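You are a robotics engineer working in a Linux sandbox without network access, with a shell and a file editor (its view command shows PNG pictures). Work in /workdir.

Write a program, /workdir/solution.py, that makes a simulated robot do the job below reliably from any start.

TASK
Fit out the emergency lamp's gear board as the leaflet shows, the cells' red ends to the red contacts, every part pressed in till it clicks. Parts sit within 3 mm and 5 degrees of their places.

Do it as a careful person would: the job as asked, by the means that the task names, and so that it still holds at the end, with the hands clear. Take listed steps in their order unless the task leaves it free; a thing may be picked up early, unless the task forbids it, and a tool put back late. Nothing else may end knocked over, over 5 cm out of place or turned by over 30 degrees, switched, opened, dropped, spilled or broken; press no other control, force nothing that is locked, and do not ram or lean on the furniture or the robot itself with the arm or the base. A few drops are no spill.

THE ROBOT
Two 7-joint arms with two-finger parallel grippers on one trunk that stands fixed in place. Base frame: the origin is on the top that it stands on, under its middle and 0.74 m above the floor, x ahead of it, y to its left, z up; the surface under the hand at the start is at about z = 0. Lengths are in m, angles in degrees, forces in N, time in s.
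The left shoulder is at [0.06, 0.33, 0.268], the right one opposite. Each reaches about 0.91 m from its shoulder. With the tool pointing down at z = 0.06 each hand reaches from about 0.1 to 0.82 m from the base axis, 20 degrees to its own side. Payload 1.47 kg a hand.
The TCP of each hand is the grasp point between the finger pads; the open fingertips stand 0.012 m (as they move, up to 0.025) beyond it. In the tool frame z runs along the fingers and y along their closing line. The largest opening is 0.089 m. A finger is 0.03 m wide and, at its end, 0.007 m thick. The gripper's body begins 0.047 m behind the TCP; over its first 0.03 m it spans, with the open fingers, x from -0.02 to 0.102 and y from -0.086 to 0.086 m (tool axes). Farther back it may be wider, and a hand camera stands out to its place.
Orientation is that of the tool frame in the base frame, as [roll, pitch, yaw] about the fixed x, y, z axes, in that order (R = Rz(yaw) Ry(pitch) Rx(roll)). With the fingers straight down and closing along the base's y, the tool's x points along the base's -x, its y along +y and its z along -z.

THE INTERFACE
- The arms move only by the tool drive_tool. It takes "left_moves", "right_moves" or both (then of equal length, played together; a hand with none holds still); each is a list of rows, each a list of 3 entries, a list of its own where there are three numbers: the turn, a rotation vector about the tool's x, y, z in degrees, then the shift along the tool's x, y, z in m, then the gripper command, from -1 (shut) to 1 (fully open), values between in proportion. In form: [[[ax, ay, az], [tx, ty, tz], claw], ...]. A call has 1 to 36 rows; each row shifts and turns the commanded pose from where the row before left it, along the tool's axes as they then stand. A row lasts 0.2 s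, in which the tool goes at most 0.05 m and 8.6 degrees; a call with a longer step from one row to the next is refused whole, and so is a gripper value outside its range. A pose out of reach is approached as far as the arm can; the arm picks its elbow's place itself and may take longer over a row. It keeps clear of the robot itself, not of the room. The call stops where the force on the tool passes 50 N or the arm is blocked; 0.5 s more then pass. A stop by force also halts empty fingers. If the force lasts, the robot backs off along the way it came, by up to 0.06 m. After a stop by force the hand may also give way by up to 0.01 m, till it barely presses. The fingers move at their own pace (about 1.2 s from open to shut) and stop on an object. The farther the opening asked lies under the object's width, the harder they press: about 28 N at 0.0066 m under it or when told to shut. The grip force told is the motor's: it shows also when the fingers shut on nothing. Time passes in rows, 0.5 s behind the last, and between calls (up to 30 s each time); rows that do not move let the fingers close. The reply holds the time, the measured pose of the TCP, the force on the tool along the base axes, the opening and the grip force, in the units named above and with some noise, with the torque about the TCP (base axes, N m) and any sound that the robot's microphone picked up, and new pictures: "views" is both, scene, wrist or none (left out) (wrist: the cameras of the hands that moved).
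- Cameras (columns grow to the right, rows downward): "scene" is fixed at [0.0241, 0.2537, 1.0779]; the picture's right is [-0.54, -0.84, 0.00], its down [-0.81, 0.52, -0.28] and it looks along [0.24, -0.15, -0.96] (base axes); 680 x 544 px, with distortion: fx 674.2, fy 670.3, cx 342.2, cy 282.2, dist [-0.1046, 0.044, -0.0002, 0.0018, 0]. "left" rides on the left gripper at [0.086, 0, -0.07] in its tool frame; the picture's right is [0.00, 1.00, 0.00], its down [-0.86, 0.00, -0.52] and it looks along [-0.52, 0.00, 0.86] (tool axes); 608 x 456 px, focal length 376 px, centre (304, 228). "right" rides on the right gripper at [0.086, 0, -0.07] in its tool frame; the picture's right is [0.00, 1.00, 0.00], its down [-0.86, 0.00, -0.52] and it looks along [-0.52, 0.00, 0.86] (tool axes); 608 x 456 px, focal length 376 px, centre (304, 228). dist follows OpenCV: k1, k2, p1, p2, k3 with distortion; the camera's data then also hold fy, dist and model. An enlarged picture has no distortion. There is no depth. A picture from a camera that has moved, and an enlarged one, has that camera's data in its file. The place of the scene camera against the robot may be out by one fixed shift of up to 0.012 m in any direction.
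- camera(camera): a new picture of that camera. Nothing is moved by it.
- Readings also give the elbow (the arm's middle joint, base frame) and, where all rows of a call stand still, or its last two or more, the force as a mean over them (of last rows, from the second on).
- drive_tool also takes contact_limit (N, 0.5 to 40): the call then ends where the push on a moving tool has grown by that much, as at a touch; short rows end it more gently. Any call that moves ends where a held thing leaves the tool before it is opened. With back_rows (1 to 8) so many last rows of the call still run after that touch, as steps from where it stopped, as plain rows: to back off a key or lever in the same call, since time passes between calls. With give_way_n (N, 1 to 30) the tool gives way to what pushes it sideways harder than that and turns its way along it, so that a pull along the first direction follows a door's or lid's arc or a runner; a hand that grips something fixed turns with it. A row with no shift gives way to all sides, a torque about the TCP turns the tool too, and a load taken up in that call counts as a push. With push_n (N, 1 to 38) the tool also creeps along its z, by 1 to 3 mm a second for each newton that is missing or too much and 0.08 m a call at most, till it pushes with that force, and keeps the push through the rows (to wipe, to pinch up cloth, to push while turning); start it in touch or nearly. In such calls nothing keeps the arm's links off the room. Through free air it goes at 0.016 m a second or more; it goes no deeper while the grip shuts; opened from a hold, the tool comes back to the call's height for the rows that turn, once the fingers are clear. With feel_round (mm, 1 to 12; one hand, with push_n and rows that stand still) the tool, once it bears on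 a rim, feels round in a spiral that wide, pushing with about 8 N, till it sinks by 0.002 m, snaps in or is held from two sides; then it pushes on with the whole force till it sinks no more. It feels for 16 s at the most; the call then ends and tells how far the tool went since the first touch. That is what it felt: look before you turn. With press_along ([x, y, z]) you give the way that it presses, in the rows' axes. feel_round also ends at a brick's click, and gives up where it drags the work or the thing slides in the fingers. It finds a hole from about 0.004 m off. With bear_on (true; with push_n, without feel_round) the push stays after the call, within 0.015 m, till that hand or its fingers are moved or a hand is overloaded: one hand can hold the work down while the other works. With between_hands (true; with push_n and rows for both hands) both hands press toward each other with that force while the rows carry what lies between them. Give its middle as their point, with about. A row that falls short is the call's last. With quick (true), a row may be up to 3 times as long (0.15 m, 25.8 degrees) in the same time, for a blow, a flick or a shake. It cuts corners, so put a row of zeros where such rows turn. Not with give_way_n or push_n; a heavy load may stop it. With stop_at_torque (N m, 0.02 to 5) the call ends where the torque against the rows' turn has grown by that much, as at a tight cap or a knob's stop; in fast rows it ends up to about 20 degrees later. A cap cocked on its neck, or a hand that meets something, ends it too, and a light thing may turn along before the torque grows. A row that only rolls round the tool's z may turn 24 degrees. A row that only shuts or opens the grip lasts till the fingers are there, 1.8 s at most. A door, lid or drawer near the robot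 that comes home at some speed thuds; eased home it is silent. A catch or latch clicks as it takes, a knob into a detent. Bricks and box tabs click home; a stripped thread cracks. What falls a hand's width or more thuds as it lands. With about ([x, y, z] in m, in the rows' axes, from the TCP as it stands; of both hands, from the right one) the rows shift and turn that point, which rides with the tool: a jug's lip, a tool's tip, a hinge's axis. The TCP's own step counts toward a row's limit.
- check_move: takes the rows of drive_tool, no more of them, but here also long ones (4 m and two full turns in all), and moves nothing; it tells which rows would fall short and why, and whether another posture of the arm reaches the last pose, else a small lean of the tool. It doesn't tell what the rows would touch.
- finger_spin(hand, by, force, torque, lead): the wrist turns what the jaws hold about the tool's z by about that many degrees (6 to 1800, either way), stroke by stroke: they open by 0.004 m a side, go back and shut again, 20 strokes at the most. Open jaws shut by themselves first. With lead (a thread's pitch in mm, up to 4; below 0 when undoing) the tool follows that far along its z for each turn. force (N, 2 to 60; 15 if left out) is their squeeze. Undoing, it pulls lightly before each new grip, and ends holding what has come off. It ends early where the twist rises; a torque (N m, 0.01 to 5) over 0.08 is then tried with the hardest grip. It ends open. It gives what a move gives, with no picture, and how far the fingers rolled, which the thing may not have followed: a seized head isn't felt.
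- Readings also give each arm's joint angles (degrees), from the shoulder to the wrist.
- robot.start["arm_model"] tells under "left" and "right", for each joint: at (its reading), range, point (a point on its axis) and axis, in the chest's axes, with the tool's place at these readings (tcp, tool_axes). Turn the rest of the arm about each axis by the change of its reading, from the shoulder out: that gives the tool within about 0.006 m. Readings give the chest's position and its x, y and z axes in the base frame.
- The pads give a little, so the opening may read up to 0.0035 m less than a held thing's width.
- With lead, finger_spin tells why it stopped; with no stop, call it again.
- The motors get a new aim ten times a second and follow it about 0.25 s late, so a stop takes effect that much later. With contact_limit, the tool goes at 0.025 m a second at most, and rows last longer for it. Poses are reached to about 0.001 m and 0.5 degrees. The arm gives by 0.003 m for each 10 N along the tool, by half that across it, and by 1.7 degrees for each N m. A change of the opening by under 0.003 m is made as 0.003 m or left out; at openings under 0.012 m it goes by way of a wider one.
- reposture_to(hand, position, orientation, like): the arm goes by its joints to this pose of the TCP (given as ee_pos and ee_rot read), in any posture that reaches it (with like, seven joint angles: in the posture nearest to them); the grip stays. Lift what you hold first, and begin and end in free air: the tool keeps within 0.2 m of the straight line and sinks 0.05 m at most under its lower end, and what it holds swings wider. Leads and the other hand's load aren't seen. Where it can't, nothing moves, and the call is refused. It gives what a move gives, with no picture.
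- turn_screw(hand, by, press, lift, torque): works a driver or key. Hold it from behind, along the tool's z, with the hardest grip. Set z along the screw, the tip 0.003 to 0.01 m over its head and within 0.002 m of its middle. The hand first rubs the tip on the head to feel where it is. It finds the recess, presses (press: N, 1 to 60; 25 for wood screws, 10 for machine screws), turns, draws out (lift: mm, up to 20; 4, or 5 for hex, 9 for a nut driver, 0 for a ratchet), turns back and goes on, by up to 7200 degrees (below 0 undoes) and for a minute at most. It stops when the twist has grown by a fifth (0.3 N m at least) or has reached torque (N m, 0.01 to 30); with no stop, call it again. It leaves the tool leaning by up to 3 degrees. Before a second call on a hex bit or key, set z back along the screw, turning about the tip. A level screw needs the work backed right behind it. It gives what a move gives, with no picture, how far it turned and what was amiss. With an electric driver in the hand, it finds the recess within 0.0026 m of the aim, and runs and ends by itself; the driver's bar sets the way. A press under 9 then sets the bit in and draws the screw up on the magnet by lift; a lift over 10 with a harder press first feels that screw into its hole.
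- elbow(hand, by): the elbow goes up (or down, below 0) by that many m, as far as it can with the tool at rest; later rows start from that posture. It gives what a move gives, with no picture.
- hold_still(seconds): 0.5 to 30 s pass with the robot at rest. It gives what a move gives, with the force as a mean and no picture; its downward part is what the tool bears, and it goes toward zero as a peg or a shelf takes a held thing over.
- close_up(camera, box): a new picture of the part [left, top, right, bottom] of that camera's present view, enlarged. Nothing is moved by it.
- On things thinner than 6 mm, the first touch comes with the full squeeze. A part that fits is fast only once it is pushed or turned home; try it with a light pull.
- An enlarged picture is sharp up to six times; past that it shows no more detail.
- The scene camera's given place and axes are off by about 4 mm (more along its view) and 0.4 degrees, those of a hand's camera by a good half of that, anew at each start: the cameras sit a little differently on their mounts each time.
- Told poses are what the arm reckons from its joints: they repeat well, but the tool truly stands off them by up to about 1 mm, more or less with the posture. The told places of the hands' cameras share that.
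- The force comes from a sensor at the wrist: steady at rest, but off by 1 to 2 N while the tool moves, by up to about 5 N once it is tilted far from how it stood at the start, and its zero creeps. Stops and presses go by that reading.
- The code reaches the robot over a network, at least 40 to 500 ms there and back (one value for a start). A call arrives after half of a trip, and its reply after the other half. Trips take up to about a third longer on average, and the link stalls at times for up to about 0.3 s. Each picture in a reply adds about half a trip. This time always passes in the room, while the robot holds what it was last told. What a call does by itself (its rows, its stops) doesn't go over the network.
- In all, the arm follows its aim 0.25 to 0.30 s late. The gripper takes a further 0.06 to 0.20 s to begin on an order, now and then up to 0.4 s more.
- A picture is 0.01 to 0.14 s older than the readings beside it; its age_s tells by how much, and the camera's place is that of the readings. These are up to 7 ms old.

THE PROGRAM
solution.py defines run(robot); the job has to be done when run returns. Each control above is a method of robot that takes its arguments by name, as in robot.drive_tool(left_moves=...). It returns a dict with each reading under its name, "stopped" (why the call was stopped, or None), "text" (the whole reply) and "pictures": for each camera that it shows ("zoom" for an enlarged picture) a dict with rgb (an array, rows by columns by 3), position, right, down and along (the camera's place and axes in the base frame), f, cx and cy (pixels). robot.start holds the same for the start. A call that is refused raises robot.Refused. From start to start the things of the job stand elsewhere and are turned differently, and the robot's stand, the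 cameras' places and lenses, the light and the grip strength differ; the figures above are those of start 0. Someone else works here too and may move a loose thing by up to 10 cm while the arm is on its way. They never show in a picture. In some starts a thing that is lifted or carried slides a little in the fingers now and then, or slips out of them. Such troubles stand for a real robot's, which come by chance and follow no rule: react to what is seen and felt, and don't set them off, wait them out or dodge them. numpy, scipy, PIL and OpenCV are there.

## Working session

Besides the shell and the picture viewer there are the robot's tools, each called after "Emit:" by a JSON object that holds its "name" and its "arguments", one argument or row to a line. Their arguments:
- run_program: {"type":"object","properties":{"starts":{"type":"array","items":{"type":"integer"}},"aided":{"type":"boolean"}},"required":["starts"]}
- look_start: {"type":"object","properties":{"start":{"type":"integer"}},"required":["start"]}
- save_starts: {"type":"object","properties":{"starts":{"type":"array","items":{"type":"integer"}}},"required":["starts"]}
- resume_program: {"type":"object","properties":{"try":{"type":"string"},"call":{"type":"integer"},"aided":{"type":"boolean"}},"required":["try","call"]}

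Start 0 reads:
time_s: 0.0
left_ee_pos: [0.4089, 0.3354, 0.2935]
left_ee_rot: [180.0, 0.0, 179.8]
left_contact_force: [0.0, 0.0, 0.0]
left_torque: [0.0, 0.0, 0.0]
left_gripper_width: 0.0888
left_gripper_force: 0.1
left_joint angles: [60.5, -40.7, -45.8, 128.9, -28.1, 83.1, -153.9]
left_elbow: [0.0121, 0.4909, 0.5141]
right_ee_pos: [0.3895, -0.0375, 0.3111]
right_ee_rot: [-179.8, 0.1, -179.7]
right_contact_force: [0.0, 0.0, 0.0]
right_torque: [0.0, 0.0, 0.0]
right_gripper_width: 0.0888
right_gripper_force: 0.0
right_joint angles: [37.8, -7.5, 3.6, 111.5, 0.3, 76.1, -139.0]
right_elbow: [0.069, -0.3191, 0.5651]
chest position: [0.0001, 0.0001, 0.268]
chest axes: [[1.0, -0.0002, 0.0], [0.0002, 1.0, 0.0], [0.0, 0.0, 1.0]]
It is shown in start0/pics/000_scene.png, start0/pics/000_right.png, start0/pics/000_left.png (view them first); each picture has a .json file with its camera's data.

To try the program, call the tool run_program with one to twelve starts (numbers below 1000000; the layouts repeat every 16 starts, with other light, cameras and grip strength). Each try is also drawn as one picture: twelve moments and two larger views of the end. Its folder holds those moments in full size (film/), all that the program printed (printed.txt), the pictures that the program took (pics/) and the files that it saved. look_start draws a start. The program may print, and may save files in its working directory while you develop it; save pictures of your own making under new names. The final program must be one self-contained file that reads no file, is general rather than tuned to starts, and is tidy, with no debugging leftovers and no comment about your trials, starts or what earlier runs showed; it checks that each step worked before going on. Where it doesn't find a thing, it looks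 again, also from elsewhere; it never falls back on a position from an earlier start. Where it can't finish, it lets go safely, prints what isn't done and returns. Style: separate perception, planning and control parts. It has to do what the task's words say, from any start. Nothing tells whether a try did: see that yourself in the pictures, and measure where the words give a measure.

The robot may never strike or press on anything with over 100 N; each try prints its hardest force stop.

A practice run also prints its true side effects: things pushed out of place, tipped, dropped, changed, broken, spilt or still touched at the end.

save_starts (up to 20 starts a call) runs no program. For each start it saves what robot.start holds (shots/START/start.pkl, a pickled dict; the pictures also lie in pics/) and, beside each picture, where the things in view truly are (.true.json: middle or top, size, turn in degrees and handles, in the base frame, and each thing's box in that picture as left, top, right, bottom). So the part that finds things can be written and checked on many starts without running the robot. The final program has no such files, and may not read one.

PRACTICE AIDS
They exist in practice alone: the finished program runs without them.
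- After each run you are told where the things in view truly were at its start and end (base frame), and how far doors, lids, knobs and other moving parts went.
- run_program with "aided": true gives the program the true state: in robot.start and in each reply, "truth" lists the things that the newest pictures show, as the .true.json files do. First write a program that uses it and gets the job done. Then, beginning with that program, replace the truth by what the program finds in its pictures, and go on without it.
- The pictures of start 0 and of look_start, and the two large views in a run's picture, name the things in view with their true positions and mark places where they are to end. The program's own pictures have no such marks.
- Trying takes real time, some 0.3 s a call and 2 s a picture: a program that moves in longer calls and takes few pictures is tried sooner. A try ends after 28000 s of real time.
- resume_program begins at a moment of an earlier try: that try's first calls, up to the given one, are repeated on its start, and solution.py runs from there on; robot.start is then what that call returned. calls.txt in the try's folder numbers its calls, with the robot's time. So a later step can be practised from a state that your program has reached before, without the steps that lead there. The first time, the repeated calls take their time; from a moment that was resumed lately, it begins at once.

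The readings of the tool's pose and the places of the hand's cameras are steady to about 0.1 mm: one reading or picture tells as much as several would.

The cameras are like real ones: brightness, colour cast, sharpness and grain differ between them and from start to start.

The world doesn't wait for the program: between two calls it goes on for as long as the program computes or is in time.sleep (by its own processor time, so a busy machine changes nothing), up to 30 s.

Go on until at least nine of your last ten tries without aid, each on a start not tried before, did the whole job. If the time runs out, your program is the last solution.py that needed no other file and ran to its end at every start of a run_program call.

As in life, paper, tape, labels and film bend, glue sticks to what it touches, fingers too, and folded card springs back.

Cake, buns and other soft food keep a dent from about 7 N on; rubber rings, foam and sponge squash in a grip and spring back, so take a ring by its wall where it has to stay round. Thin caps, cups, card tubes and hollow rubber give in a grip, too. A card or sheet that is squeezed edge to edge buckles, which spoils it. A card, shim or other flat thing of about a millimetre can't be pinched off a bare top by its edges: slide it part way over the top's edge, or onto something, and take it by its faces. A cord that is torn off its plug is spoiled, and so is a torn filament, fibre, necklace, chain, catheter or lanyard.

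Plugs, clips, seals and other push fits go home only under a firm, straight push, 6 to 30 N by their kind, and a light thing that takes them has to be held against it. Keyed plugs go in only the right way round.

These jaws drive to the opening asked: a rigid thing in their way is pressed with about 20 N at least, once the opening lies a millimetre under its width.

```bash
cd /workdir; ls -laR . | head -50; cat start0/pics/*.json; nproc; free -g; python3 -c "import cv2, scipy, numpy, sys; print(cv2.__version__, scipy.__version__, numpy.__version__, sys.version)"
```

```text
.:
total 16
drwxr-xr-x  4 agent agent 4096 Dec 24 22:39 .
drwxr-xr-x 22 root  root  4096 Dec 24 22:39 ..
drwxr-xr-x  2 agent agent 4096 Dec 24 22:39 pics
drwxr-xr-x  3 agent agent 4096 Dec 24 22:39 start0

./pics:
total 8
drwxr-xr-x 2 agent agent 4096 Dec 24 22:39 .
drwxr-xr-x 4 agent agent 4096 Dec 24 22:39 ..

./start0:
total 12
drwxr-xr-x 3 agent agent 4096 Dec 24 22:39 .
drwxr-xr-x 4 agent agent 4096 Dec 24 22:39 ..
drwxr-xr-x 2 agent agent 4096 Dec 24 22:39 pics

./start0/pics:
total 1196
drwxr-xr-x 2 agent agent   4096 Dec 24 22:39 .
drwxr-xr-x 3 agent agent   4096 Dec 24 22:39 ..
-rw-r--r-- 1 agent agent    194 Jan  1  1970 000_left.json
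-rw-r--r-- 1 agent agent 303374 Jan  1  1970 000_left.png
-rw-r--r-- 1 agent agent    198 Jan  1  1970 000_right.json
-rw-r--r-- 1 agent agent 407638 Jan  1  1970 000_right.png
-rw-r--r-- 1 agent agent    273 Jan  1  1970 000_scene.json
-rw-r--r-- 1 agent agent 484888 Jan  1  1970 000_scene.png
{"position": [0.324, 0.3363, 0.3639], "right": [0.0015, 1.0, -0.0012], "down": [0.857, -0.0007, 0.5154], "along": [0.5154, -0.0018, -0.857], "f": 376.4, "cx": 304.0, "cy": 228.0, "age_s": 0.028}{"position": [0.3028, -0.0375, 0.3815], "right": [-0.0061, 1.0, -0.0039], "down": [0.8556, 0.0072, 0.5177], "along": [0.5177, -0.0002, -0.8556], "f": 376.4, "cx": 304.0, "cy": 228.0, "age_s": 0.044}{"position": [0.0241, 0.2537, 1.0779], "right": [-0.5383, -0.8428, 0.0], "down": [-0.8091, 0.5167, -0.28], "along": [0.2359, -0.1507, -0.96], "f": 674.2, "cx": 342.2, "cy": 282.2, "fy": 670.3, "dist": [-0.1046, 0.044, -0.0002, 0.0018, 0], "model": "radial", "age_s": 0.028}2
               total        used        free      shared  buff/cache   available
Mem:               3           0           3           0           0           3
Swap:              0           0           0
4.12.0 1.16.1 2.3.5 3.13.15 (main, Aug  5 2026, 12:25:43) [GCC 15.3.0]
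```

View /workdir/start0/pics/000_scene.png

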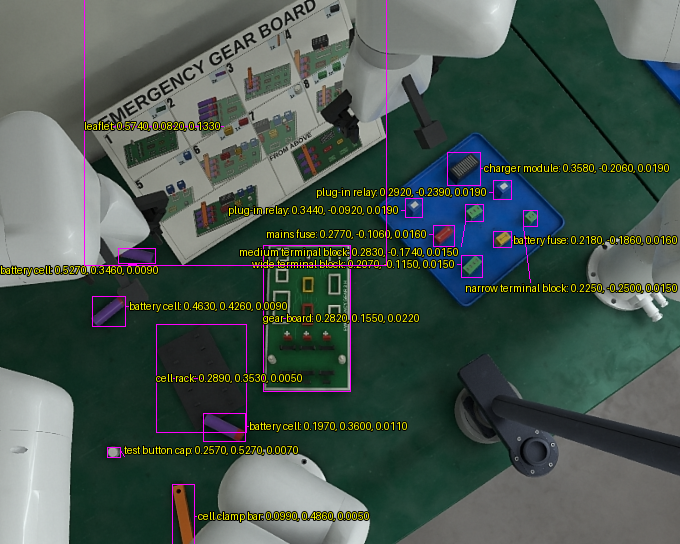

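View /workdir/start0/pics/000_right.png

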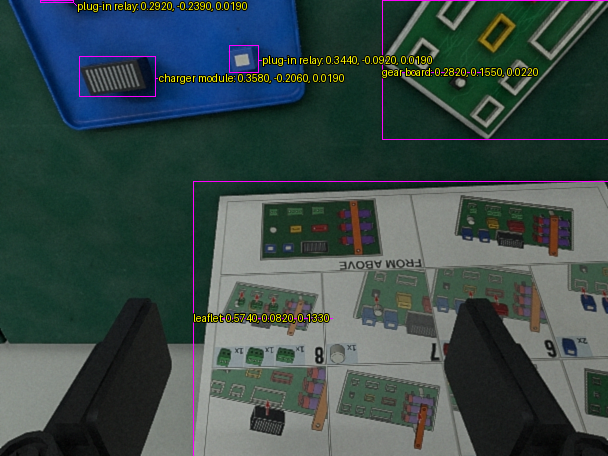

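View /workdir/start0/pics/000_left.png

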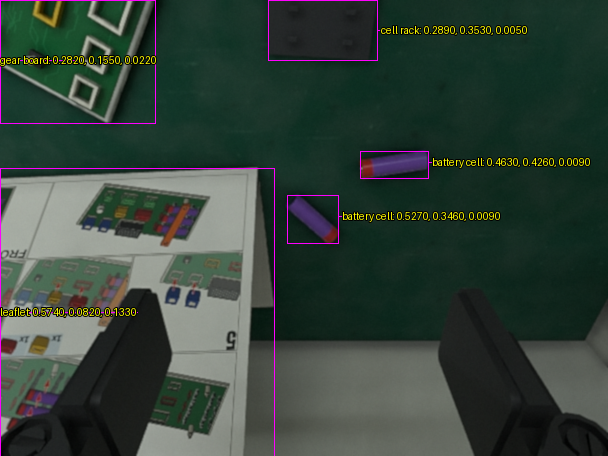

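Emit:
{"name": "save_starts", "arguments": {
  "starts": [0,1,2,3,4,5,6,7,8,9,10,11,12,13,14,15]
}}

```text
shots/0: start.pkl, pics/000_scene.true.json, pics/000_right.true.json, pics/000_left.true.json
shots/1: start.pkl, pics/000_scene.true.json, pics/000_right.true.json, pics/000_left.true.json
shots/2: start.pkl, pics/000_scene.true.json, pics/000_right.true.json, pics/000_left.true.json
shots/3: start.pkl, pics/000_scene.true.json, pics/000_right.true.json, pics/000_left.true.json
shots/4: start.pkl, pics/000_scene.true.json, pics/000_right.true.json, pics/000_left.true.json
shots/5: start.pkl, pics/000_scene.true.json, pics/000_right.true.json, pics/000_left.true.json
shots/6: start.pkl, pics/000_scene.true.json, pics/000_right.true.json, pics/000_left.true.json
shots/7: start.pkl, pics/000_scene.true.json, pics/000_right.true.json, pics/000_left.true.json
shots/8: start.pkl, pics/000_scene.true.json, pics/000_right.true.json, pics/000_left.true.json
shots/9: start.pkl, pics/000_scene.true.json, pics/000_right.true.json, pics/000_left.true.json
shots/10: start.pkl, pics/000_scene.true.json, pics/000_right.true.json, pics/000_left.true.json
shots/11: start.pkl, pics/000_scene.true.json, pics/000_right.true.json, pics/000_left.true.json
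shots/12: start.pkl, pics/000_scene.true.json, pics/000_right.true.json, pics/000_left.true.json
shots/13: start.pkl, pics/000_scene.true.json, pics/000_right.true.json, pics/000_left.true.json
shots/14: start.pkl, pics/000_scene.true.json, pics/000_right.true.json, pics/000_left.true.json
shots/15: start.pkl, pics/000_scene.true.json, pics/000_right.true.json, pics/000_left.true.json
```

```bash
cd /workdir; ls -R shots/0; cat shots/0/pics/000_scene.true.json; echo; python3 -c "
import pickle
d=pickle.load(open('shots/0/start.pkl','rb'))
for k,v in d.items():
    if k=='pictures':
        for c,p in v.items(): print(c,{a:(b.shape if hasattr(b,'shape') else b) for a,b in p.items()})
    else: print(k,v)
"
```

```text
shots/0:
pics
start.pkl

shots/0/pics:
000_left.json
000_left.png
000_left.true.json
000_right.json
000_right.png
000_right.true.json
000_scene.json
000_scene.png
000_scene.true.json
{"time_s": 0.0, "things": [{"name": "gear board", "centre": [0.282, 0.155, 0.022], "size": [0.244, 0.136, 0.043], "yaw": -32.0, "tilt": 0, "foot_top_z": [0.0, 0.043], "box": [263, 245, 350, 391]}, {"name": "charger module", "centre": [0.358, -0.206, 0.019], "size": [0.052, 0.024, 0.03], "yaw": -83.0, "tilt": 0, "foot_top_z": [0.004, 0.034], "box": [447, 152, 480, 185]}, {"name": "plug-in relay", "centre": [0.344, -0.092, 0.019], "size": [0.02, 0.017, 0.03], "yaw": -82.0, "tilt": 0, "foot_top_z": [0.004, 0.034], "box": [405, 198, 422, 217]}, {"name": "plug-in relay", "centre": [0.292, -0.239, 0.019], "size": [0.02, 0.017, 0.03], "yaw": -84.0, "tilt": 0, "foot_top_z": [0.004, 0.034], "box": [493, 180, 511, 199]}, {"name": "mains fuse", "centre": [0.277, -0.106, 0.016], "size": [0.032, 0.014, 0.023], "yaw": -80.0, "tilt": 0, "foot_top_z": [0.004, 0.027], "box": [433, 225, 454, 246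]}, {"name": "battery fuse", "centre": [0.218, -0.186, 0.016], "size": [0.022, 0.014, 0.023], "yaw": -86.0, "tilt": 0, "foot_top_z": [0.004, 0.027], "box": [493, 231, 511, 247]}, {"name": "narrow terminal block", "centre": [0.225, -0.25, 0.015], "size": [0.016, 0.016, 0.022], "yaw": -79.0, "tilt": 0, "foot_top_z": [0.004, 0.026], "box": [523, 210, 537, 226]}, {"name": "medium terminal block", "centre": [0.283, -0.174, 0.015], "size": [0.024, 0.016, 0.022], "yaw": -87.0, "tilt": 0, "foot_top_z": [0.004, 0.026], "box": [465, 204, 483, 221]}, {"name": "wide terminal block", "centre": [0.207, -0.115, 0.015], "size": [0.032, 0.016, 0.022], "yaw": -78.0, "tilt": 0, "foot_top_z": [0.004, 0.026], "box": [461, 255, 482, 277]}, {"name": "battery cell", "centre": [0.527, 0.346, 0.009], "size": [0.065, 0.018, 0.018], "yaw": 45.0, "tilt": 0, "foot_top_z": [0.0, 0.018], "box": [118, 248, 155, 263]}, {"name": "battery cell", "centre": [0.463, 0.426, 0.009], "size": [0.065, 0.018, 0.018], "yaw": -81.0, "tilt": 0, "foot_top_z": [0.0, 0.018], "box": [92, 296, 125, 326]}, {"name": "battery cell", "centre": [0.197, 0.36, 0.011], "size": [0.065, 0.018, 0.018], "yaw": -148.0, "tilt": 5, "foot_top_z": [0.0, 0.023], "box": [203, 413, 245, 441]}, {"name": "cell clamp bar", "centre": [0.099, 0.486, 0.005], "size": [0.016, 0.128, 0.009], "yaw": -109.0, "tilt": 0, "foot_top_z": [0.0, 0.009], "box": [172, 484, 194, 550]}, {"name": "test button cap", "centre": [0.257, 0.527, 0.007], "size": [0.016, 0.016, 0.014], "yaw": -151.0, "tilt": 0, "foot_top_z": [0.0, 0.014], "box": [107, 447, 120, 457]}, {"name": "leaflet", "centre": [0.574, 0.082, 0.133], "size": [0.42, 0.193, 0.265], "yaw": -87.0, "tilt": 0, "foot_top_z": [0.0, 0.265], "box": [84, -9, 386, 265]}, {"name": "cell rack", "centre": [0.289, 0.353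, 0.005], "size": [0.09, 0.15, 0.01], "yaw": -93.0, "tilt": 0, "foot_top_z": [0.0, 0.01], "box": [156, 324, 246, 432]}]}
stopped None
text time_s: 0.0
left_ee_pos: [0.4089, 0.3354, 0.2935]
left_ee_rot: [180.0, 0.0, 179.8]
left_contact_force: [0.0, 0.0, 0.0]
left_torque: [0.0, 0.0, 0.0]
left_gripper_width: 0.0888
left_gripper_force: 0.1
left_joint angles: [60.5, -40.7, -45.8, 128.9, -28.1, 83.1, -153.9]
left_elbow: [0.0121, 0.4909, 0.5141]
right_ee_pos: [0.3895, -0.0375, 0.3111]
right_ee_rot: [-179.8, 0.1, -179.7]
right_contact_force: [0.0, 0.0, 0.0]
right_torque: [0.0, 0.0, 0.0]
right_gripper_width: 0.0888
right_gripper_force: 0.0
right_joint angles: [37.8, -7.5, 3.6, 111.5, 0.3, 76.1, -139.0]
right_elbow: [0.069, -0.3191, 0.5651]
chest position: [0.0001, 0.0001, 0.268]
chest axes: [[1.0, -0.0002, 0.0], [0.0002, 1.0, 0.0], [0.0, 0.0, 1.0]]
time_s 0.0
left_ee_pos [0.4089, 0.3354, 0.2935]
left_ee_rot [180.0, 0.0, 179.8]
left_contact_force [0.0, 0.0, 0.0]
left_torque [0.0, 0.0, 0.0]
left_gripper_width 0.0888
left_gripper_force 0.1
left_joint angles [60.5, -40.7, -45.8, 128.9, -28.1, 83.1, -153.9]
left_elbow [0.0121, 0.4909, 0.5141]
right_ee_pos [0.3895, -0.0375, 0.3111]
right_ee_rot [-179.8, 0.1, -179.7]
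right_contact_force [0.0, 0.0, 0.0]
right_torque [0.0, 0.0, 0.0]
right_gripper_width 0.0888
right_gripper_force 0.0
right_joint angles [37.8, -7.5, 3.6, 111.5, 0.3, 76.1, -139.0]
right_elbow [0.069, -0.3191, 0.5651]
chest position [0.0001, 0.0001, 0.268]
chest axes [[1.0, -0.0002, 0.0], [0.0002, 1.0, 0.0], [0.0, 0.0, 1.0]]
scene {'position': (3,), 'right': (3,), 'down': (3,), 'along': (3,), 'f': 674.2, 'cx': 342.2, 'cy': 282.2, 'fy': 670.3, 'dist': (5,), 'model': 'radial', 'age_s': 0.028, 'rgb': (544, 680, 3)}
right {'position': (3,), 'right': (3,), 'down': (3,), 'along': (3,), 'f': 376.4, 'cx': 304.0, 'cy': 228.0, 'age_s': 0.044, 'rgb': (456, 608, 3)}
left {'position': (3,), 'right': (3,), 'down': (3,), 'along': (3,), 'f': 376.4, 'cx': 304.0, 'cy': 228.0, 'age_s': 0.028, 'rgb': (456, 608, 3)}
arm_model {'left': {'at': [60.5, -40.73, -45.8, 128.85, -28.1, 83.08, -153.86], 'range': [[-175.0, 175.0], [-116.0, 118.0], [-175.0, 175.0], [-3.0, 181.0], [-175.0, 175.0], [-95.0, 178.0], [-175.0, 175.0]], 'point': [[0.06, 0.33, 0.0], [0.06, 0.33, 0.0], [-0.0341, 0.4964, 0.2221], [0.0123, 0.4908, 0.246], [0.3407, 0.3693, 0.2723], [0.3407, 0.3693, 0.2723], [0.4088, 0.3357, 0.1752]], 'axis': [[0.0, 0.0, -1.0], [0.8704, 0.4924, 0.0], [0.3212, -0.5679, -0.7579], [0.3393, 0.8161, -0.4677], [-0.89, 0.4395, 0.1212], [0.4428, 0.8966, -0.0001], [0.0008, -0.0002, 1.0]], 'slides': [False, False, False, False, False, False, False], 'tcp': [0.4087, 0.3357, 0.0255], 'tool_axes': [[-1.0, 0.0025, 0.0008], [0.0025, 1.0, 0.0002], [-0.0008, 0.0002, -1.0]]}, 'right': {'at': [37.82, -7.54, 3.63, 111.47, 0.29, 76.06, -138.97], 'range': [[-175.0, 175.0], [-116.0, 118.0], [-175.0, 175.0], [-3.0, 181.0], [-175.0, 175.0], [-95.0, 178.0], [-175.0, 175.0]], 'point': [[0.06, -0.33, 0.0], [0.06, -0.33, 0.0], [0.0296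, -0.3536, 0.2905], [0.0686, -0.3191, 0.2974], [0.3319, -0.0869, 0.29], [0.3319, -0.0869, 0.29], [0.3892, -0.037, 0.193]], 'axis': [[0.0, 0.0, 1.0], [-0.6131, 0.79, 0.0], [-0.1037, -0.0805, 0.9913], [-0.6615, 0.7499, -0.0083], [0.7292, 0.6405, -0.241], [-0.6606, 0.7507, -0.0034], [0.0022, -0.0026, -1.0]], 'slides': [False, False, False, False, False, False, False], 'tcp': [0.3895, -0.0374, 0.0432], 'tool_axes': [[-1.0, -0.0054, -0.0022], [-0.0054, 1.0, -0.0027], [0.0022, -0.0026, -1.0]]}}
```

```bash
cd /workdir; python3 -c "
import pickle, numpy as np, cv2
ims=[]
for s in range(16):
    d=pickle.load(open(f'shots/{s}/start.pkl','rb'))
    im=d['pictures']['scene']['rgb'][:,:,::-1].copy()
    cv2.putText(im,str(s),(10,30),0,1,(0,255,255),2)
    ims.append(im)
    print(s,d['left_ee_pos'],d['right_ee_pos'],d['pictures']['scene']['position'],d['pictures']['scene']['along'],d['chest position'], im.shape)
for k in range(4):
    cv2.imwrite(f'pics/m{k}.png',np.vstack([np.hstack(ims[4*k:4*k+2]),np.hstack(ims[4*k+2:4*k+4])]))
import json
for s in range(16):
    print('---',s)
    for t in json.load(open(f'shots/{s}/pics/000_scene.true.json'))['things']:
        print(' ',t['name'],t['centre'],t['size'],t['yaw'],t['tilt'])
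"
```

```text
0 [0.4089, 0.3354, 0.2935] [0.3895, -0.0375, 0.3111] [0.0241 0.2537 1.0779] [ 0.2359 -0.1507 -0.96  ] [0.0001, 0.0001, 0.268] (544, 680, 3)
1 [0.3605, 0.2904, 0.3483] [0.4619, -0.0293, 0.3047] [-0.0813 -0.1286  1.0157] [ 0.3699  0.1841 -0.9106] [-0.0001, -0.0001, 0.2679] (544, 680, 3)
2 [0.4229, 0.1875, 0.2993] [0.3526, -0.1705, 0.3287] [-0.1821 -0.3025  0.9559] [ 0.4831  0.3097 -0.8189] [-0.0001, 0.0, 0.268] (544, 680, 3)
3 [0.4619, -0.0199, 0.3344] [0.1167, -0.7263, 0.3463] [ 0.0457 -0.2412  1.1357] [ 0.2121  0.1485 -0.9659] [-0.0001, -0.0002, 0.268] (544, 680, 3)
4 [0.421, 0.1936, 0.3082] [0.4277, -0.243, 0.2731] [-0.0244  0.0332  1.0723] [ 0.2273 -0.0251 -0.9735] [0.0001, 0.0, 0.268] (544, 680, 3)
5 [0.4627, 0.0108, 0.34] [0.1061, -0.7279, 0.2537] [-0.0912 -0.0053  0.7763] [ 0.4513 -0.0351 -0.8917] [0.0, -0.0004, 0.268] (544, 680, 3)
6 [0.4089, 0.2163, 0.3295] [0.435, -0.1569, 0.2523] [-0.239  -0.3996  0.8714] [ 0.4812  0.4949 -0.7236] [-0.0, 0.0, 0.2679] (544, 680, 3)
7 [0.4423, 0.137, 0.2528] [0.5249, -0.3522, 0.2419] [ 0.0368 -0.1166  1.108 ] [ 0.1634  0.0555 -0.985 ] [-0.0, 0.0001, 0.268] (544, 680, 3)
8 [0.4828, 0.2762, 0.2562] [0.445, -0.1268, 0.2448] [-0.0232  0.0933  1.0926] [ 0.2253 -0.0409 -0.9734] [0.0, -0.0001, 0.268] (544, 680, 3)
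9 [0.4459, 0.1234, 0.254] [0.4076, -0.219, 0.2773] [-0.039  -0.792   0.3621] [ 0.5232  0.7934 -0.3111] [0.0001, -0.0001, 0.2681] (544, 680, 3)
10 [0.5192, 0.0084, 0.2863] [0.4893, -0.3508, 0.2774] [ 0.0143 -0.1798  1.0677] [ 0.2801  0.1329 -0.9507] [-0.0, -0.0, 0.2681] (544, 680, 3)
11 [0.3896, 0.0385, 0.2964] [0.3923, -0.3359, 0.3184] [-0.0439 -0.095   1.1131] [ 0.2321  0.0054 -0.9727] [0.0, -0.0001, 0.268] (544, 680, 3)
12 [0.3891, 0.0411, 0.3231] [0.4248, -0.3722, 0.2431] [-0.0787  0.2084  1.027 ] [ 0.3192 -0.2912 -0.9019] [0.0, 0.0002, 0.268] (544, 680, 3)
13 [0.404, 0.2252, 0.2898] [0.3787, -0.0993, 0.3098] [-0.072   0.0706  1.0391] [ 0.3634 -0.0614 -0.9296] [-0.0001, 0.0001, 0.2681] (544, 680, 3)
14 [0.4298, 0.1713, 0.3045] [0.4396, -0.1441, 0.2436] [-0.1369 -0.1367  1.3568] [ 0.3483  0.115  -0.9303] [-0.0001, -0.0, 0.2679] (544, 680, 3)
15 [0.4235, 0.4984, 0.3421] [0.3854, 0.07, 0.3259] [ 0.1799 -0.6683  0.4166] [ 0.1696  0.9128 -0.3716] [-0.0001, 0.0001, 0.2679] (544, 680, 3)
--- 0
  gear board [0.282, 0.155, 0.022] [0.244, 0.136, 0.043] -32.0 0
  charger module [0.358, -0.206, 0.019] [0.052, 0.024, 0.03] -83.0 0
  plug-in relay [0.344, -0.092, 0.019] [0.02, 0.017, 0.03] -82.0 0
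  plug-in relay [0.292, -0.239, 0.019] [0.02, 0.017, 0.03] -84.0 0
  mains fuse [0.277, -0.106, 0.016] [0.032, 0.014, 0.023] -80.0 0
  battery fuse [0.218, -0.186, 0.016] [0.022, 0.014, 0.023] -86.0 0
  narrow terminal block [0.225, -0.25, 0.015] [0.016, 0.016, 0.022] -79.0 0
  medium terminal block [0.283, -0.174, 0.015] [0.024, 0.016, 0.022] -87.0 0
  wide terminal block [0.207, -0.115, 0.015] [0.032, 0.016, 0.022] -78.0 0
  battery cell [0.527, 0.346, 0.009] [0.065, 0.018, 0.018] 45.0 0
  battery cell [0.463, 0.426, 0.009] [0.065, 0.018, 0.018] -81.0 0
  battery cell [0.197, 0.36, 0.011] [0.065, 0.018, 0.018] -148.0 5
  cell clamp bar [0.099, 0.486, 0.005] [0.016, 0.128, 0.009] -109.0 0
  test button cap [0.257, 0.527, 0.007] [0.016, 0.016, 0.014] -151.0 0
  leaflet [0.574, 0.082, 0.133] [0.42, 0.193, 0.265] -87.0 0
  cell rack [0.289, 0.353, 0.005] [0.09, 0.15, 0.01] -93.0 0
--- 1
  gear board [0.16, 0.103, 0.022] [0.244, 0.136, 0.043] 86.0 0
  charger module [0.368, -0.274, 0.019] [0.052, 0.024, 0.03] -93.0 0
  plug-in relay [0.374, -0.159, 0.019] [0.02, 0.017, 0.03] -93.0 0
  plug-in relay [0.296, -0.295, 0.019] [0.02, 0.017, 0.03] -95.0 0
  mains fuse [0.306, -0.161, 0.016] [0.032, 0.014, 0.023] -91.0 0
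  battery fuse [0.234, -0.229, 0.016] [0.022, 0.014, 0.023] -97.0 0
  narrow terminal block [0.228, -0.293, 0.015] [0.016, 0.016, 0.022] -89.0 0
  medium terminal block [0.3, -0.229, 0.015] [0.024, 0.016, 0.022] -98.0 0
  wide terminal block [0.236, -0.157, 0.015] [0.032, 0.016, 0.022] -88.0 0
  battery cell [0.417, 0.407, 0.009] [0.065, 0.018, 0.018] -126.0 0
  battery cell [0.383, 0.263, 0.009] [0.065, 0.018, 0.018] -4.0 0
  battery cell [0.38, 0.047, 0.009] [0.065, 0.018, 0.018] 84.0 0
  cell clamp bar [0.335, 0.442, 0.005] [0.016, 0.128, 0.009] -151.0 0
  test button cap [0.202, 0.416, 0.007] [0.016, 0.016, 0.014] -56.0 0
  leaflet [0.549, 0.085, 0.133] [0.42, 0.193, 0.265] -90.0 0
  cell rack [0.26, 0.315, 0.005] [0.09, 0.15, 0.01] -90.0 0
--- 2
  gear board [0.214, 0.065, 0.022] [0.244, 0.136, 0.043] 135.0 0
  charger module [0.355, -0.317, 0.019] [0.052, 0.024, 0.03] -82.0 0
  plug-in relay [0.338, -0.203, 0.019] [0.02, 0.017, 0.03] -81.0 0
  plug-in relay [0.289, -0.351, 0.019] [0.02, 0.017, 0.03] -83.0 0
  mains fuse [0.272, -0.218, 0.016] [0.032, 0.014, 0.023] -79.0 0
  battery fuse [0.215, -0.299, 0.016] [0.022, 0.014, 0.023] -85.0 0
  medium terminal block [0.28, -0.286, 0.015] [0.024, 0.016, 0.022] -86.0 0
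  wide terminal block [0.203, -0.228, 0.015] [0.032, 0.016, 0.022] -77.0 0
  battery cell [0.434, 0.069, 0.009] [0.065, 0.018, 0.018] -62.0 0
  battery cell [0.483, 0.322, 0.009] [0.065, 0.018, 0.018] 75.0 166
  battery cell [0.459, 0.202, 0.009] [0.065, 0.018, 0.018] 133.0 0
  cell clamp bar [0.241, 0.524, 0.005] [0.016, 0.128, 0.009] 53.0 0
  test button cap [0.308, 0.41, 0.007] [0.016, 0.016, 0.014] 15.0 0
  cell rack [0.322, 0.312, 0.005] [0.09, 0.15, 0.01] -93.0 0
  leaflet [0.607, -0.009, 0.133] [0.42, 0.193, 0.265] -92.0 0
  component tray [0.279, -0.282, 0.006] [0.24, 0.23, 0.012] -82.0 0
--- 3
  gear board [0.278, -0.071, 0.022] [0.244, 0.136, 0.043] 116.0 0
  charger module [0.326, -0.474, 0.019] [0.052, 0.024, 0.03] -115.0 0
  plug-in relay [0.374, -0.37, 0.019] [0.02, 0.017, 0.03] -114.0 0
  plug-in relay [0.252, -0.468, 0.019] [0.02, 0.017, 0.03] -116.0 0
  mains fuse [0.31, -0.347, 0.016] [0.032, 0.014, 0.023] -112.0 0
  battery fuse [0.218, -0.384, 0.016] [0.022, 0.014, 0.023] -118.0 0
  narrow terminal block [0.189, -0.441, 0.015] [0.016, 0.016, 0.022] -111.0 0
  medium terminal block [0.279, -0.408, 0.015] [0.024, 0.016, 0.022] -119.0 0
  wide terminal block [0.246, -0.318, 0.015] [0.032, 0.016, 0.022] -110.0 0
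  battery cell [0.26, 0.169, 0.013] [0.065, 0.018, 0.018] -24.0 0
  battery cell [0.132, 0.229, 0.009] [0.065, 0.018, 0.018] -143.0 0
  battery cell [0.423, 0.13, 0.009] [0.065, 0.018, 0.018] 178.0 0
  cell clamp bar [0.333, 0.254, 0.005] [0.016, 0.128, 0.009] -86.0 0
  test button cap [0.07, 0.068, 0.007] [0.016, 0.016, 0.014] 157.0 0
  leaflet [0.587, -0.078, 0.133] [0.42, 0.193, 0.265] -87.0 0
  cell rack [0.302, 0.172, 0.005] [0.09, 0.15, 0.01] -92.0 0
--- 4
  gear board [0.341, 0.061, 0.022] [0.244, 0.136, 0.043] -89.0 0
  charger module [0.335, -0.299, 0.019] [0.052, 0.024, 0.03] -102.0 0
  plug-in relay [0.359, -0.186, 0.019] [0.02, 0.017, 0.03] -101.0 0
  plug-in relay [0.261, -0.308, 0.019] [0.02, 0.017, 0.03] -104.0 0
  mains fuse [0.291, -0.178, 0.016] [0.032, 0.014, 0.023] -100.0 0
  battery fuse [0.21, -0.234, 0.016] [0.022, 0.014, 0.023] -105.0 0
  narrow terminal block [0.194, -0.296, 0.015] [0.016, 0.016, 0.022] -98.0 0
  medium terminal block [0.275, -0.244, 0.015] [0.024, 0.016, 0.022] -107.0 0
  wide terminal block [0.223, -0.163, 0.015] [0.032, 0.016, 0.022] -97.0 0
  battery cell [0.158, 0.038, 0.009] [0.065, 0.018, 0.018] 90.0 0
  battery cell [0.463, 0.267, 0.009] [0.065, 0.018, 0.018] 9.0 0
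  battery cell [0.461, 0.426, 0.009] [0.065, 0.018, 0.018] 19.0 0
  cell clamp bar [0.271, 0.375, 0.005] [0.016, 0.128, 0.009] -61.0 0
  test button cap [0.146, 0.313, 0.007] [0.016, 0.016, 0.014] 6.0 0
  leaflet [0.594, -0.074, 0.133] [0.42, 0.193, 0.265] -90.0 0
  component tray [0.276, -0.24, 0.006] [0.24, 0.23, 0.012] -102.0 0
--- 5
  gear board [0.258, -0.061, 0.022] [0.244, 0.136, 0.043] 82.0 0
  charger module [0.334, -0.387, 0.019] [0.052, 0.024, 0.03] -78.0 0
  plug-in relay [0.31, -0.274, 0.019] [0.02, 0.017, 0.03] -77.0 0
  plug-in relay [0.27, -0.426, 0.019] [0.02, 0.017, 0.03] -80.0 0
  mains fuse [0.245, -0.294, 0.016] [0.032, 0.014, 0.023] -76.0 0
  battery fuse [0.193, -0.378, 0.016] [0.022, 0.014, 0.023] -81.0 0
  narrow terminal block [0.204, -0.441, 0.015] [0.016, 0.016, 0.022] -74.0 0
  medium terminal block [0.257, -0.361, 0.015] [0.024, 0.016, 0.022] -83.0 0
  wide terminal block [0.176, -0.308, 0.015] [0.032, 0.016, 0.022] -73.0 0
  battery cell [0.42, 0.024, 0.009] [0.065, 0.018, 0.018] 80.0 0
  battery cell [0.477, 0.306, 0.009] [0.065, 0.018, 0.018] 162.0 0
  battery cell [0.21, 0.137, 0.011] [0.065, 0.018, 0.018] -4.0 4
  cell clamp bar [0.209, 0.275, 0.005] [0.016, 0.128, 0.009] -59.0 0
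  test button cap [0.443, 0.088, 0.007] [0.016, 0.016, 0.014] 176.0 0
  leaflet [0.586, 0.016, 0.133] [0.42, 0.193, 0.265] -85.0 0
  reflector cup [0.337, -0.89, 0.021] [0.04, 0.04, 0.034] -90.0 0
--- 6
  gear board [0.327, 0.125, 0.022] [0.244, 0.136, 0.043] -100.0 0
  charger module [0.387, -0.206, 0.019] [0.052, 0.024, 0.03] -63.0 0
  plug-in relay [0.335, -0.104, 0.019] [0.02, 0.017, 0.03] -62.0 0
  plug-in relay [0.336, -0.26, 0.019] [0.02, 0.017, 0.03] -65.0 0
  mains fuse [0.277, -0.14, 0.016] [0.032, 0.014, 0.023] -61.0 0
  battery fuse [0.249, -0.235, 0.016] [0.022, 0.014, 0.023] -66.0 0
  medium terminal block [0.306, -0.202, 0.015] [0.024, 0.016, 0.022] -68.0 0
  wide terminal block [0.215, -0.172, 0.015] [0.032, 0.016, 0.022] -58.0 0
  battery cell [0.115, 0.175, 0.009] [0.065, 0.018, 0.018] -150.0 0
  battery cell [0.271, 0.387, 0.013] [0.065, 0.018, 0.018] -99.0 7
  battery cell [0.393, 0.518, 0.009] [0.065, 0.018, 0.018] 129.0 0
  cell clamp bar [0.416, 0.337, 0.005] [0.016, 0.128, 0.009] -171.0 0
  test button cap [0.417, 0.593, 0.007] [0.016, 0.016, 0.014] 134.0 0
  component tray [0.305, -0.198, 0.006] [0.24, 0.23, 0.012] -63.0 0
  leaflet [0.582, 0.109, 0.133] [0.42, 0.193, 0.265] -90.0 0
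  cell rack [0.241, 0.413, 0.005] [0.09, 0.15, 0.01] -72.0 0
--- 7
  gear board [0.337, -0.028, 0.022] [0.244, 0.136, 0.043] -10.0 0
  charger module [0.357, -0.405, 0.019] [0.052, 0.024, 0.03] -106.0 0
  plug-in relay [0.389, -0.294, 0.019] [0.02, 0.017, 0.03] -105.0 0
  plug-in relay [0.283, -0.409, 0.019] [0.02, 0.017, 0.03] -108.0 0
  mains fuse [0.322, -0.281, 0.016] [0.032, 0.014, 0.023] -104.0 0
  battery fuse [0.237, -0.331, 0.016] [0.022, 0.014, 0.023] -109.0 0
  narrow terminal block [0.217, -0.392, 0.015] [0.016, 0.016, 0.022] -102.0 0
  medium terminal block [0.301, -0.346, 0.015] [0.024, 0.016, 0.022] -111.0 0
  wide terminal block [0.255, -0.262, 0.015] [0.032, 0.016, 0.022] -101.0 0
  battery cell [0.097, 0.13, 0.009] [0.065, 0.018, 0.018] -141.0 0
  battery cell [0.319, 0.329, 0.009] [0.065, 0.018, 0.018] 3.0 0
  battery cell [0.16, 0.224, 0.009] [0.065, 0.018, 0.018] 45.0 0
  cell clamp bar [0.342, 0.432, 0.005] [0.016, 0.128, 0.009] 119.0 0
  test button cap [0.171, 0.021, 0.007] [0.016, 0.016, 0.014] 148.0 0
  cell rack [0.31, 0.165, 0.005] [0.09, 0.15, 0.01] -90.0 0
  leaflet [0.599, -0.081, 0.133] [0.42, 0.193, 0.265] -88.0 0
--- 8
  gear board [0.277, 0.041, 0.022] [0.244, 0.136, 0.043] -106.0 0
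  charger module [0.367, -0.281, 0.019] [0.052, 0.024, 0.03] -83.0 0
  plug-in relay [0.353, -0.167, 0.019] [0.02, 0.017, 0.03] -82.0 0
  plug-in relay [0.301, -0.314, 0.019] [0.02, 0.017, 0.03] -84.0 0
  mains fuse [0.286, -0.181, 0.016] [0.032, 0.014, 0.023] -80.0 0
  battery fuse [0.228, -0.261, 0.016] [0.022, 0.014, 0.023] -86.0 0
  narrow terminal block [0.234, -0.325, 0.015] [0.016, 0.016, 0.022] -79.0 0
  medium terminal block [0.293, -0.249, 0.015] [0.024, 0.016, 0.022] -87.0 0
  wide terminal block [0.217, -0.19, 0.015] [0.032, 0.016, 0.022] -78.0 0
  battery cell [0.189, 0.295, 0.009] [0.065, 0.018, 0.018] -132.0 17
  battery cell [0.239, 0.508, 0.009] [0.065, 0.018, 0.018] -26.0 0
  battery cell [0.09, 0.112, 0.009] [0.065, 0.018, 0.018] -99.0 0
  cell clamp bar [0.474, 0.388, 0.005] [0.016, 0.128, 0.009] -90.0 0
  test button cap [0.422, 0.144, 0.007] [0.016, 0.016, 0.014] 15.0 0
  leaflet [0.556, 0.023, 0.133] [0.42, 0.193, 0.265] -88.0 0
  cell rack [0.327, 0.255, 0.005] [0.09, 0.15, 0.01] -91.0 0
--- 9
  gear board [0.209, 0.081, 0.022] [0.244, 0.136, 0.043] -172.0 0
  charger module [0.334, -0.342, 0.019] [0.052, 0.024, 0.03] -124.0 0
  plug-in relay [0.397, -0.246, 0.019] [0.02, 0.017, 0.03] -123.0 0
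  plug-in relay [0.262, -0.324, 0.019] [0.02, 0.017, 0.03] -125.0 0
  mains fuse [0.337, -0.214, 0.016] [0.032, 0.014, 0.023] -121.0 0
  battery fuse [0.241, -0.236, 0.016] [0.022, 0.014, 0.023] -127.0 0
  narrow terminal block [0.204, -0.288, 0.015] [0.016, 0.016, 0.022] -120.0 0
  medium terminal block [0.298, -0.269, 0.015] [0.024, 0.016, 0.022] -128.0 0
  wide terminal block [0.279, -0.175, 0.015] [0.032, 0.016, 0.022] -119.0 0
  battery cell [0.433, 0.004, 0.009] [0.065, 0.018, 0.018] -145.0 0
  battery cell [0.482, 0.238, 0.009] [0.065, 0.018, 0.018] -66.0 0
  cell clamp bar [0.418, 0.12, 0.005] [0.016, 0.128, 0.009] -51.0 0
  leaflet [0.598, -0.072, 0.133] [0.42, 0.193, 0.265] -88.0 0
  component tray [0.3, -0.266, 0.006] [0.24, 0.23, 0.012] -124.0 0
  cell rack [0.31, 0.265, 0.005] [0.09, 0.15, 0.01] -90.0 0
--- 10
  gear board [0.203, -0.007, 0.022] [0.244, 0.136, 0.043] 96.0 0
  charger module [0.314, -0.369, 0.019] [0.052, 0.024, 0.03] -98.0 0
  plug-in relay [0.33, -0.255, 0.019] [0.02, 0.017, 0.03] -97.0 0
  plug-in relay [0.241, -0.384, 0.019] [0.02, 0.017, 0.03] -100.0 0
  mains fuse [0.262, -0.251, 0.016] [0.032, 0.014, 0.023] -96.0 0
  battery fuse [0.184, -0.313, 0.016] [0.022, 0.014, 0.023] -101.0 0
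  narrow terminal block [0.173, -0.376, 0.015] [0.016, 0.016, 0.022] -94.0 0
  medium terminal block [0.25, -0.318, 0.015] [0.024, 0.016, 0.022] -103.0 0
  wide terminal block [0.193, -0.241, 0.015] [0.032, 0.016, 0.022] -93.0 0
  battery cell [0.388, -0.076, 0.009] [0.065, 0.018, 0.018] 91.0 0
  battery cell [0.473, 0.131, 0.009] [0.065, 0.018, 0.018] 113.0 0
  battery cell [0.325, 0.078, 0.009] [0.065, 0.018, 0.018] 127.0 0
  cell clamp bar [0.339, 0.367, 0.005] [0.016, 0.128, 0.009] 38.0 0
  test button cap [0.236, 0.289, 0.007] [0.016, 0.016, 0.014] -91.0 0
  leaflet [0.592, -0.129, 0.133] [0.42, 0.193, 0.265] -90.0 0
  component tray [0.251, -0.314, 0.006] [0.24, 0.23, 0.012] -98.0 0
--- 11
  gear board [0.172, -0.081, 0.022] [0.244, 0.136, 0.043] 94.0 0
  charger module [0.365, -0.431, 0.019] [0.052, 0.024, 0.03] -76.0 0
  plug-in relay [0.337, -0.32, 0.019] [0.02, 0.017, 0.03] -75.0 0
  plug-in relay [0.304, -0.473, 0.019] [0.02, 0.017, 0.03] -77.0 0
  mains fuse [0.272, -0.343, 0.016] [0.032, 0.014, 0.023] -73.0 0
  battery fuse [0.224, -0.429, 0.016] [0.022, 0.014, 0.023] -79.0 0
  narrow terminal block [0.238, -0.492, 0.015] [0.016, 0.016, 0.022] -72.0 0
  medium terminal block [0.287, -0.409, 0.015] [0.024, 0.016, 0.022] -80.0 0
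  wide terminal block [0.205, -0.36, 0.015] [0.032, 0.016, 0.022] -71.0 0
  battery cell [0.227, 0.436, 0.009] [0.065, 0.018, 0.018] -1.0 0
  battery cell [0.36, 0.408, 0.009] [0.065, 0.018, 0.018] -84.0 0
  battery cell [0.309, -0.005, 0.009] [0.065, 0.018, 0.018] -27.0 0
  cell clamp bar [0.433, 0.287, 0.005] [0.016, 0.128, 0.009] -102.0 0
  leaflet [0.548, -0.009, 0.133] [0.42, 0.193, 0.265] -86.0 0
  cell rack [0.31, 0.165, 0.005] [0.09, 0.15, 0.01] -90.0 0
  component tray [0.286, -0.405, 0.006] [0.24, 0.23, 0.012] -76.0 0
--- 12
  gear board [0.204, -0.056, 0.022] [0.244, 0.136, 0.043] 64.0 0
  charger module [0.373, -0.394, 0.019] [0.052, 0.024, 0.03] -83.0 0
  plug-in relay [0.36, -0.28, 0.019] [0.02, 0.017, 0.03] -83.0 0
  plug-in relay [0.307, -0.427, 0.019] [0.02, 0.017, 0.03] -85.0 0
  mains fuse [0.293, -0.294, 0.016] [0.032, 0.014, 0.023] -81.0 0
  battery fuse [0.234, -0.373, 0.016] [0.022, 0.014, 0.023] -87.0 0
  medium terminal block [0.299, -0.361, 0.015] [0.024, 0.016, 0.022] -88.0 0
  wide terminal block [0.224, -0.302, 0.015] [0.032, 0.016, 0.022] -78.0 0
  battery cell [0.41, -0.001, 0.009] [0.065, 0.018, 0.018] -177.0 2
  battery cell [0.388, -0.105, 0.009] [0.065, 0.018, 0.018] -175.0 0
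  battery cell [0.359, 0.027, 0.009] [0.065, 0.018, 0.018] -23.0 180
  cell clamp bar [0.357, 0.364, 0.005] [0.016, 0.128, 0.009] -9.0 0
  test button cap [0.118, 0.259, 0.007] [0.016, 0.016, 0.014] 3.0 0
  component tray [0.299, -0.357, 0.006] [0.24, 0.23, 0.012] -83.0 0
  leaflet [0.579, -0.128, 0.133] [0.42, 0.193, 0.265] -92.0 0
  cell rack [0.323, 0.149, 0.005] [0.09, 0.15, 0.01] -92.0 0
--- 13
  gear board [0.298, 0.04, 0.022] [0.244, 0.136, 0.043] 103.0 0
  charger module [0.329, -0.28, 0.019] [0.052, 0.024, 0.03] -91.0 0
  plug-in relay [0.331, -0.165, 0.019] [0.02, 0.017, 0.03] -90.0 0
  plug-in relay [0.259, -0.304, 0.019] [0.02, 0.017, 0.03] -93.0 0
  mains fuse [0.263, -0.17, 0.016] [0.032, 0.014, 0.023] -88.0 0
  battery fuse [0.194, -0.241, 0.016] [0.022, 0.014, 0.023] -94.0 0
  narrow terminal block [0.191, -0.305, 0.015] [0.016, 0.016, 0.022] -87.0 0
  medium terminal block [0.26, -0.238, 0.015] [0.024, 0.016, 0.022] -95.0 0
  wide terminal block [0.193, -0.169, 0.015] [0.032, 0.016, 0.022] -86.0 0
  battery cell [0.369, 0.343, 0.012] [0.065, 0.018, 0.018] 79.0 5
  battery cell [0.1, 0.214, 0.009] [0.065, 0.018, 0.018] 83.0 0
  battery cell [0.46, 0.097, 0.009] [0.065, 0.018, 0.018] 90.0 0
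  cell clamp bar [0.364, 0.416, 0.005] [0.016, 0.128, 0.009] 90.0 0
  test button cap [0.303, 0.361, 0.007] [0.016, 0.016, 0.014] 107.0 0
  cell rack [0.391, 0.275, 0.005] [0.09, 0.15, 0.01] -102.0 0
  leaflet [0.603, 0.096, 0.133] [0.42, 0.193, 0.265] -88.0 0
--- 14
  gear board [0.38, 0.031, 0.022] [0.244, 0.136, 0.043] -96.0 0
  charger module [0.394, -0.312, 0.019] [0.052, 0.024, 0.03] -92.0 0
  plug-in relay [0.399, -0.197, 0.019] [0.02, 0.017, 0.03] -91.0 0
  plug-in relay [0.323, -0.334, 0.019] [0.02, 0.017, 0.03] -94.0 0
  mains fuse [0.33, -0.2, 0.016] [0.032, 0.014, 0.023] -90.0 0
  battery fuse [0.26, -0.27, 0.016] [0.022, 0.014, 0.023] -95.0 0
  narrow terminal block [0.255, -0.333, 0.015] [0.016, 0.016, 0.022] -88.0 0
  medium terminal block [0.326, -0.268, 0.015] [0.024, 0.016, 0.022] -97.0 0
  wide terminal block [0.261, -0.198, 0.015] [0.032, 0.016, 0.022] -87.0 0
  battery cell [0.47, 0.228, 0.009] [0.065, 0.018, 0.018] -12.0 0
  battery cell [0.076, 0.187, 0.009] [0.065, 0.018, 0.018] -67.0 0
  battery cell [0.176, 0.024, 0.009] [0.065, 0.018, 0.018] -2.0 0
  cell clamp bar [0.471, 0.34, 0.005] [0.016, 0.128, 0.009] -93.0 0
  test button cap [0.306, 0.433, 0.007] [0.016, 0.016, 0.014] 9.0 0
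  leaflet [0.608, -0.036, 0.133] [0.42, 0.193, 0.265] -90.0 0
  component tray [0.326, -0.264, 0.006] [0.24, 0.23, 0.012] -92.0 0
--- 15
  gear board [0.199, 0.157, 0.022] [0.244, 0.136, 0.043] 7.0 0
  charger module [0.405, -0.169, 0.019] [0.052, 0.024, 0.03] -93.0 0
  plug-in relay [0.411, -0.054, 0.019] [0.02, 0.017, 0.03] -93.0 0
  plug-in relay [0.333, -0.189, 0.019] [0.02, 0.017, 0.03] -95.0 0
  mains fuse [0.343, -0.056, 0.016] [0.032, 0.014, 0.023] -91.0 0
  battery fuse [0.271, -0.123, 0.016] [0.022, 0.014, 0.023] -97.0 0
  narrow terminal block [0.265, -0.187, 0.015] [0.016, 0.016, 0.022] -90.0 0
  medium terminal block [0.337, -0.123, 0.015] [0.024, 0.016, 0.022] -98.0 0
  wide terminal block [0.273, -0.052, 0.015] [0.032, 0.016, 0.022] -88.0 0
  battery cell [0.427, 0.444, 0.009] [0.065, 0.018, 0.018] -81.0 0
  battery cell [0.303, 0.298, 0.009] [0.065, 0.018, 0.018] 3.0 0
  battery cell [0.356, 0.583, 0.009] [0.065, 0.018, 0.018] 26.0 0
  cell clamp bar [0.157, 0.533, 0.005] [0.016, 0.128, 0.009] -106.0 0
  test button cap [0.409, 0.257, 0.007] [0.016, 0.016, 0.014] 78.0 0
  leaflet [0.593, 0.111, 0.133] [0.42, 0.193, 0.265] -86.0 0
  component tray [0.337, -0.119, 0.006] [0.24, 0.23, 0.012] -93.0 0
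```

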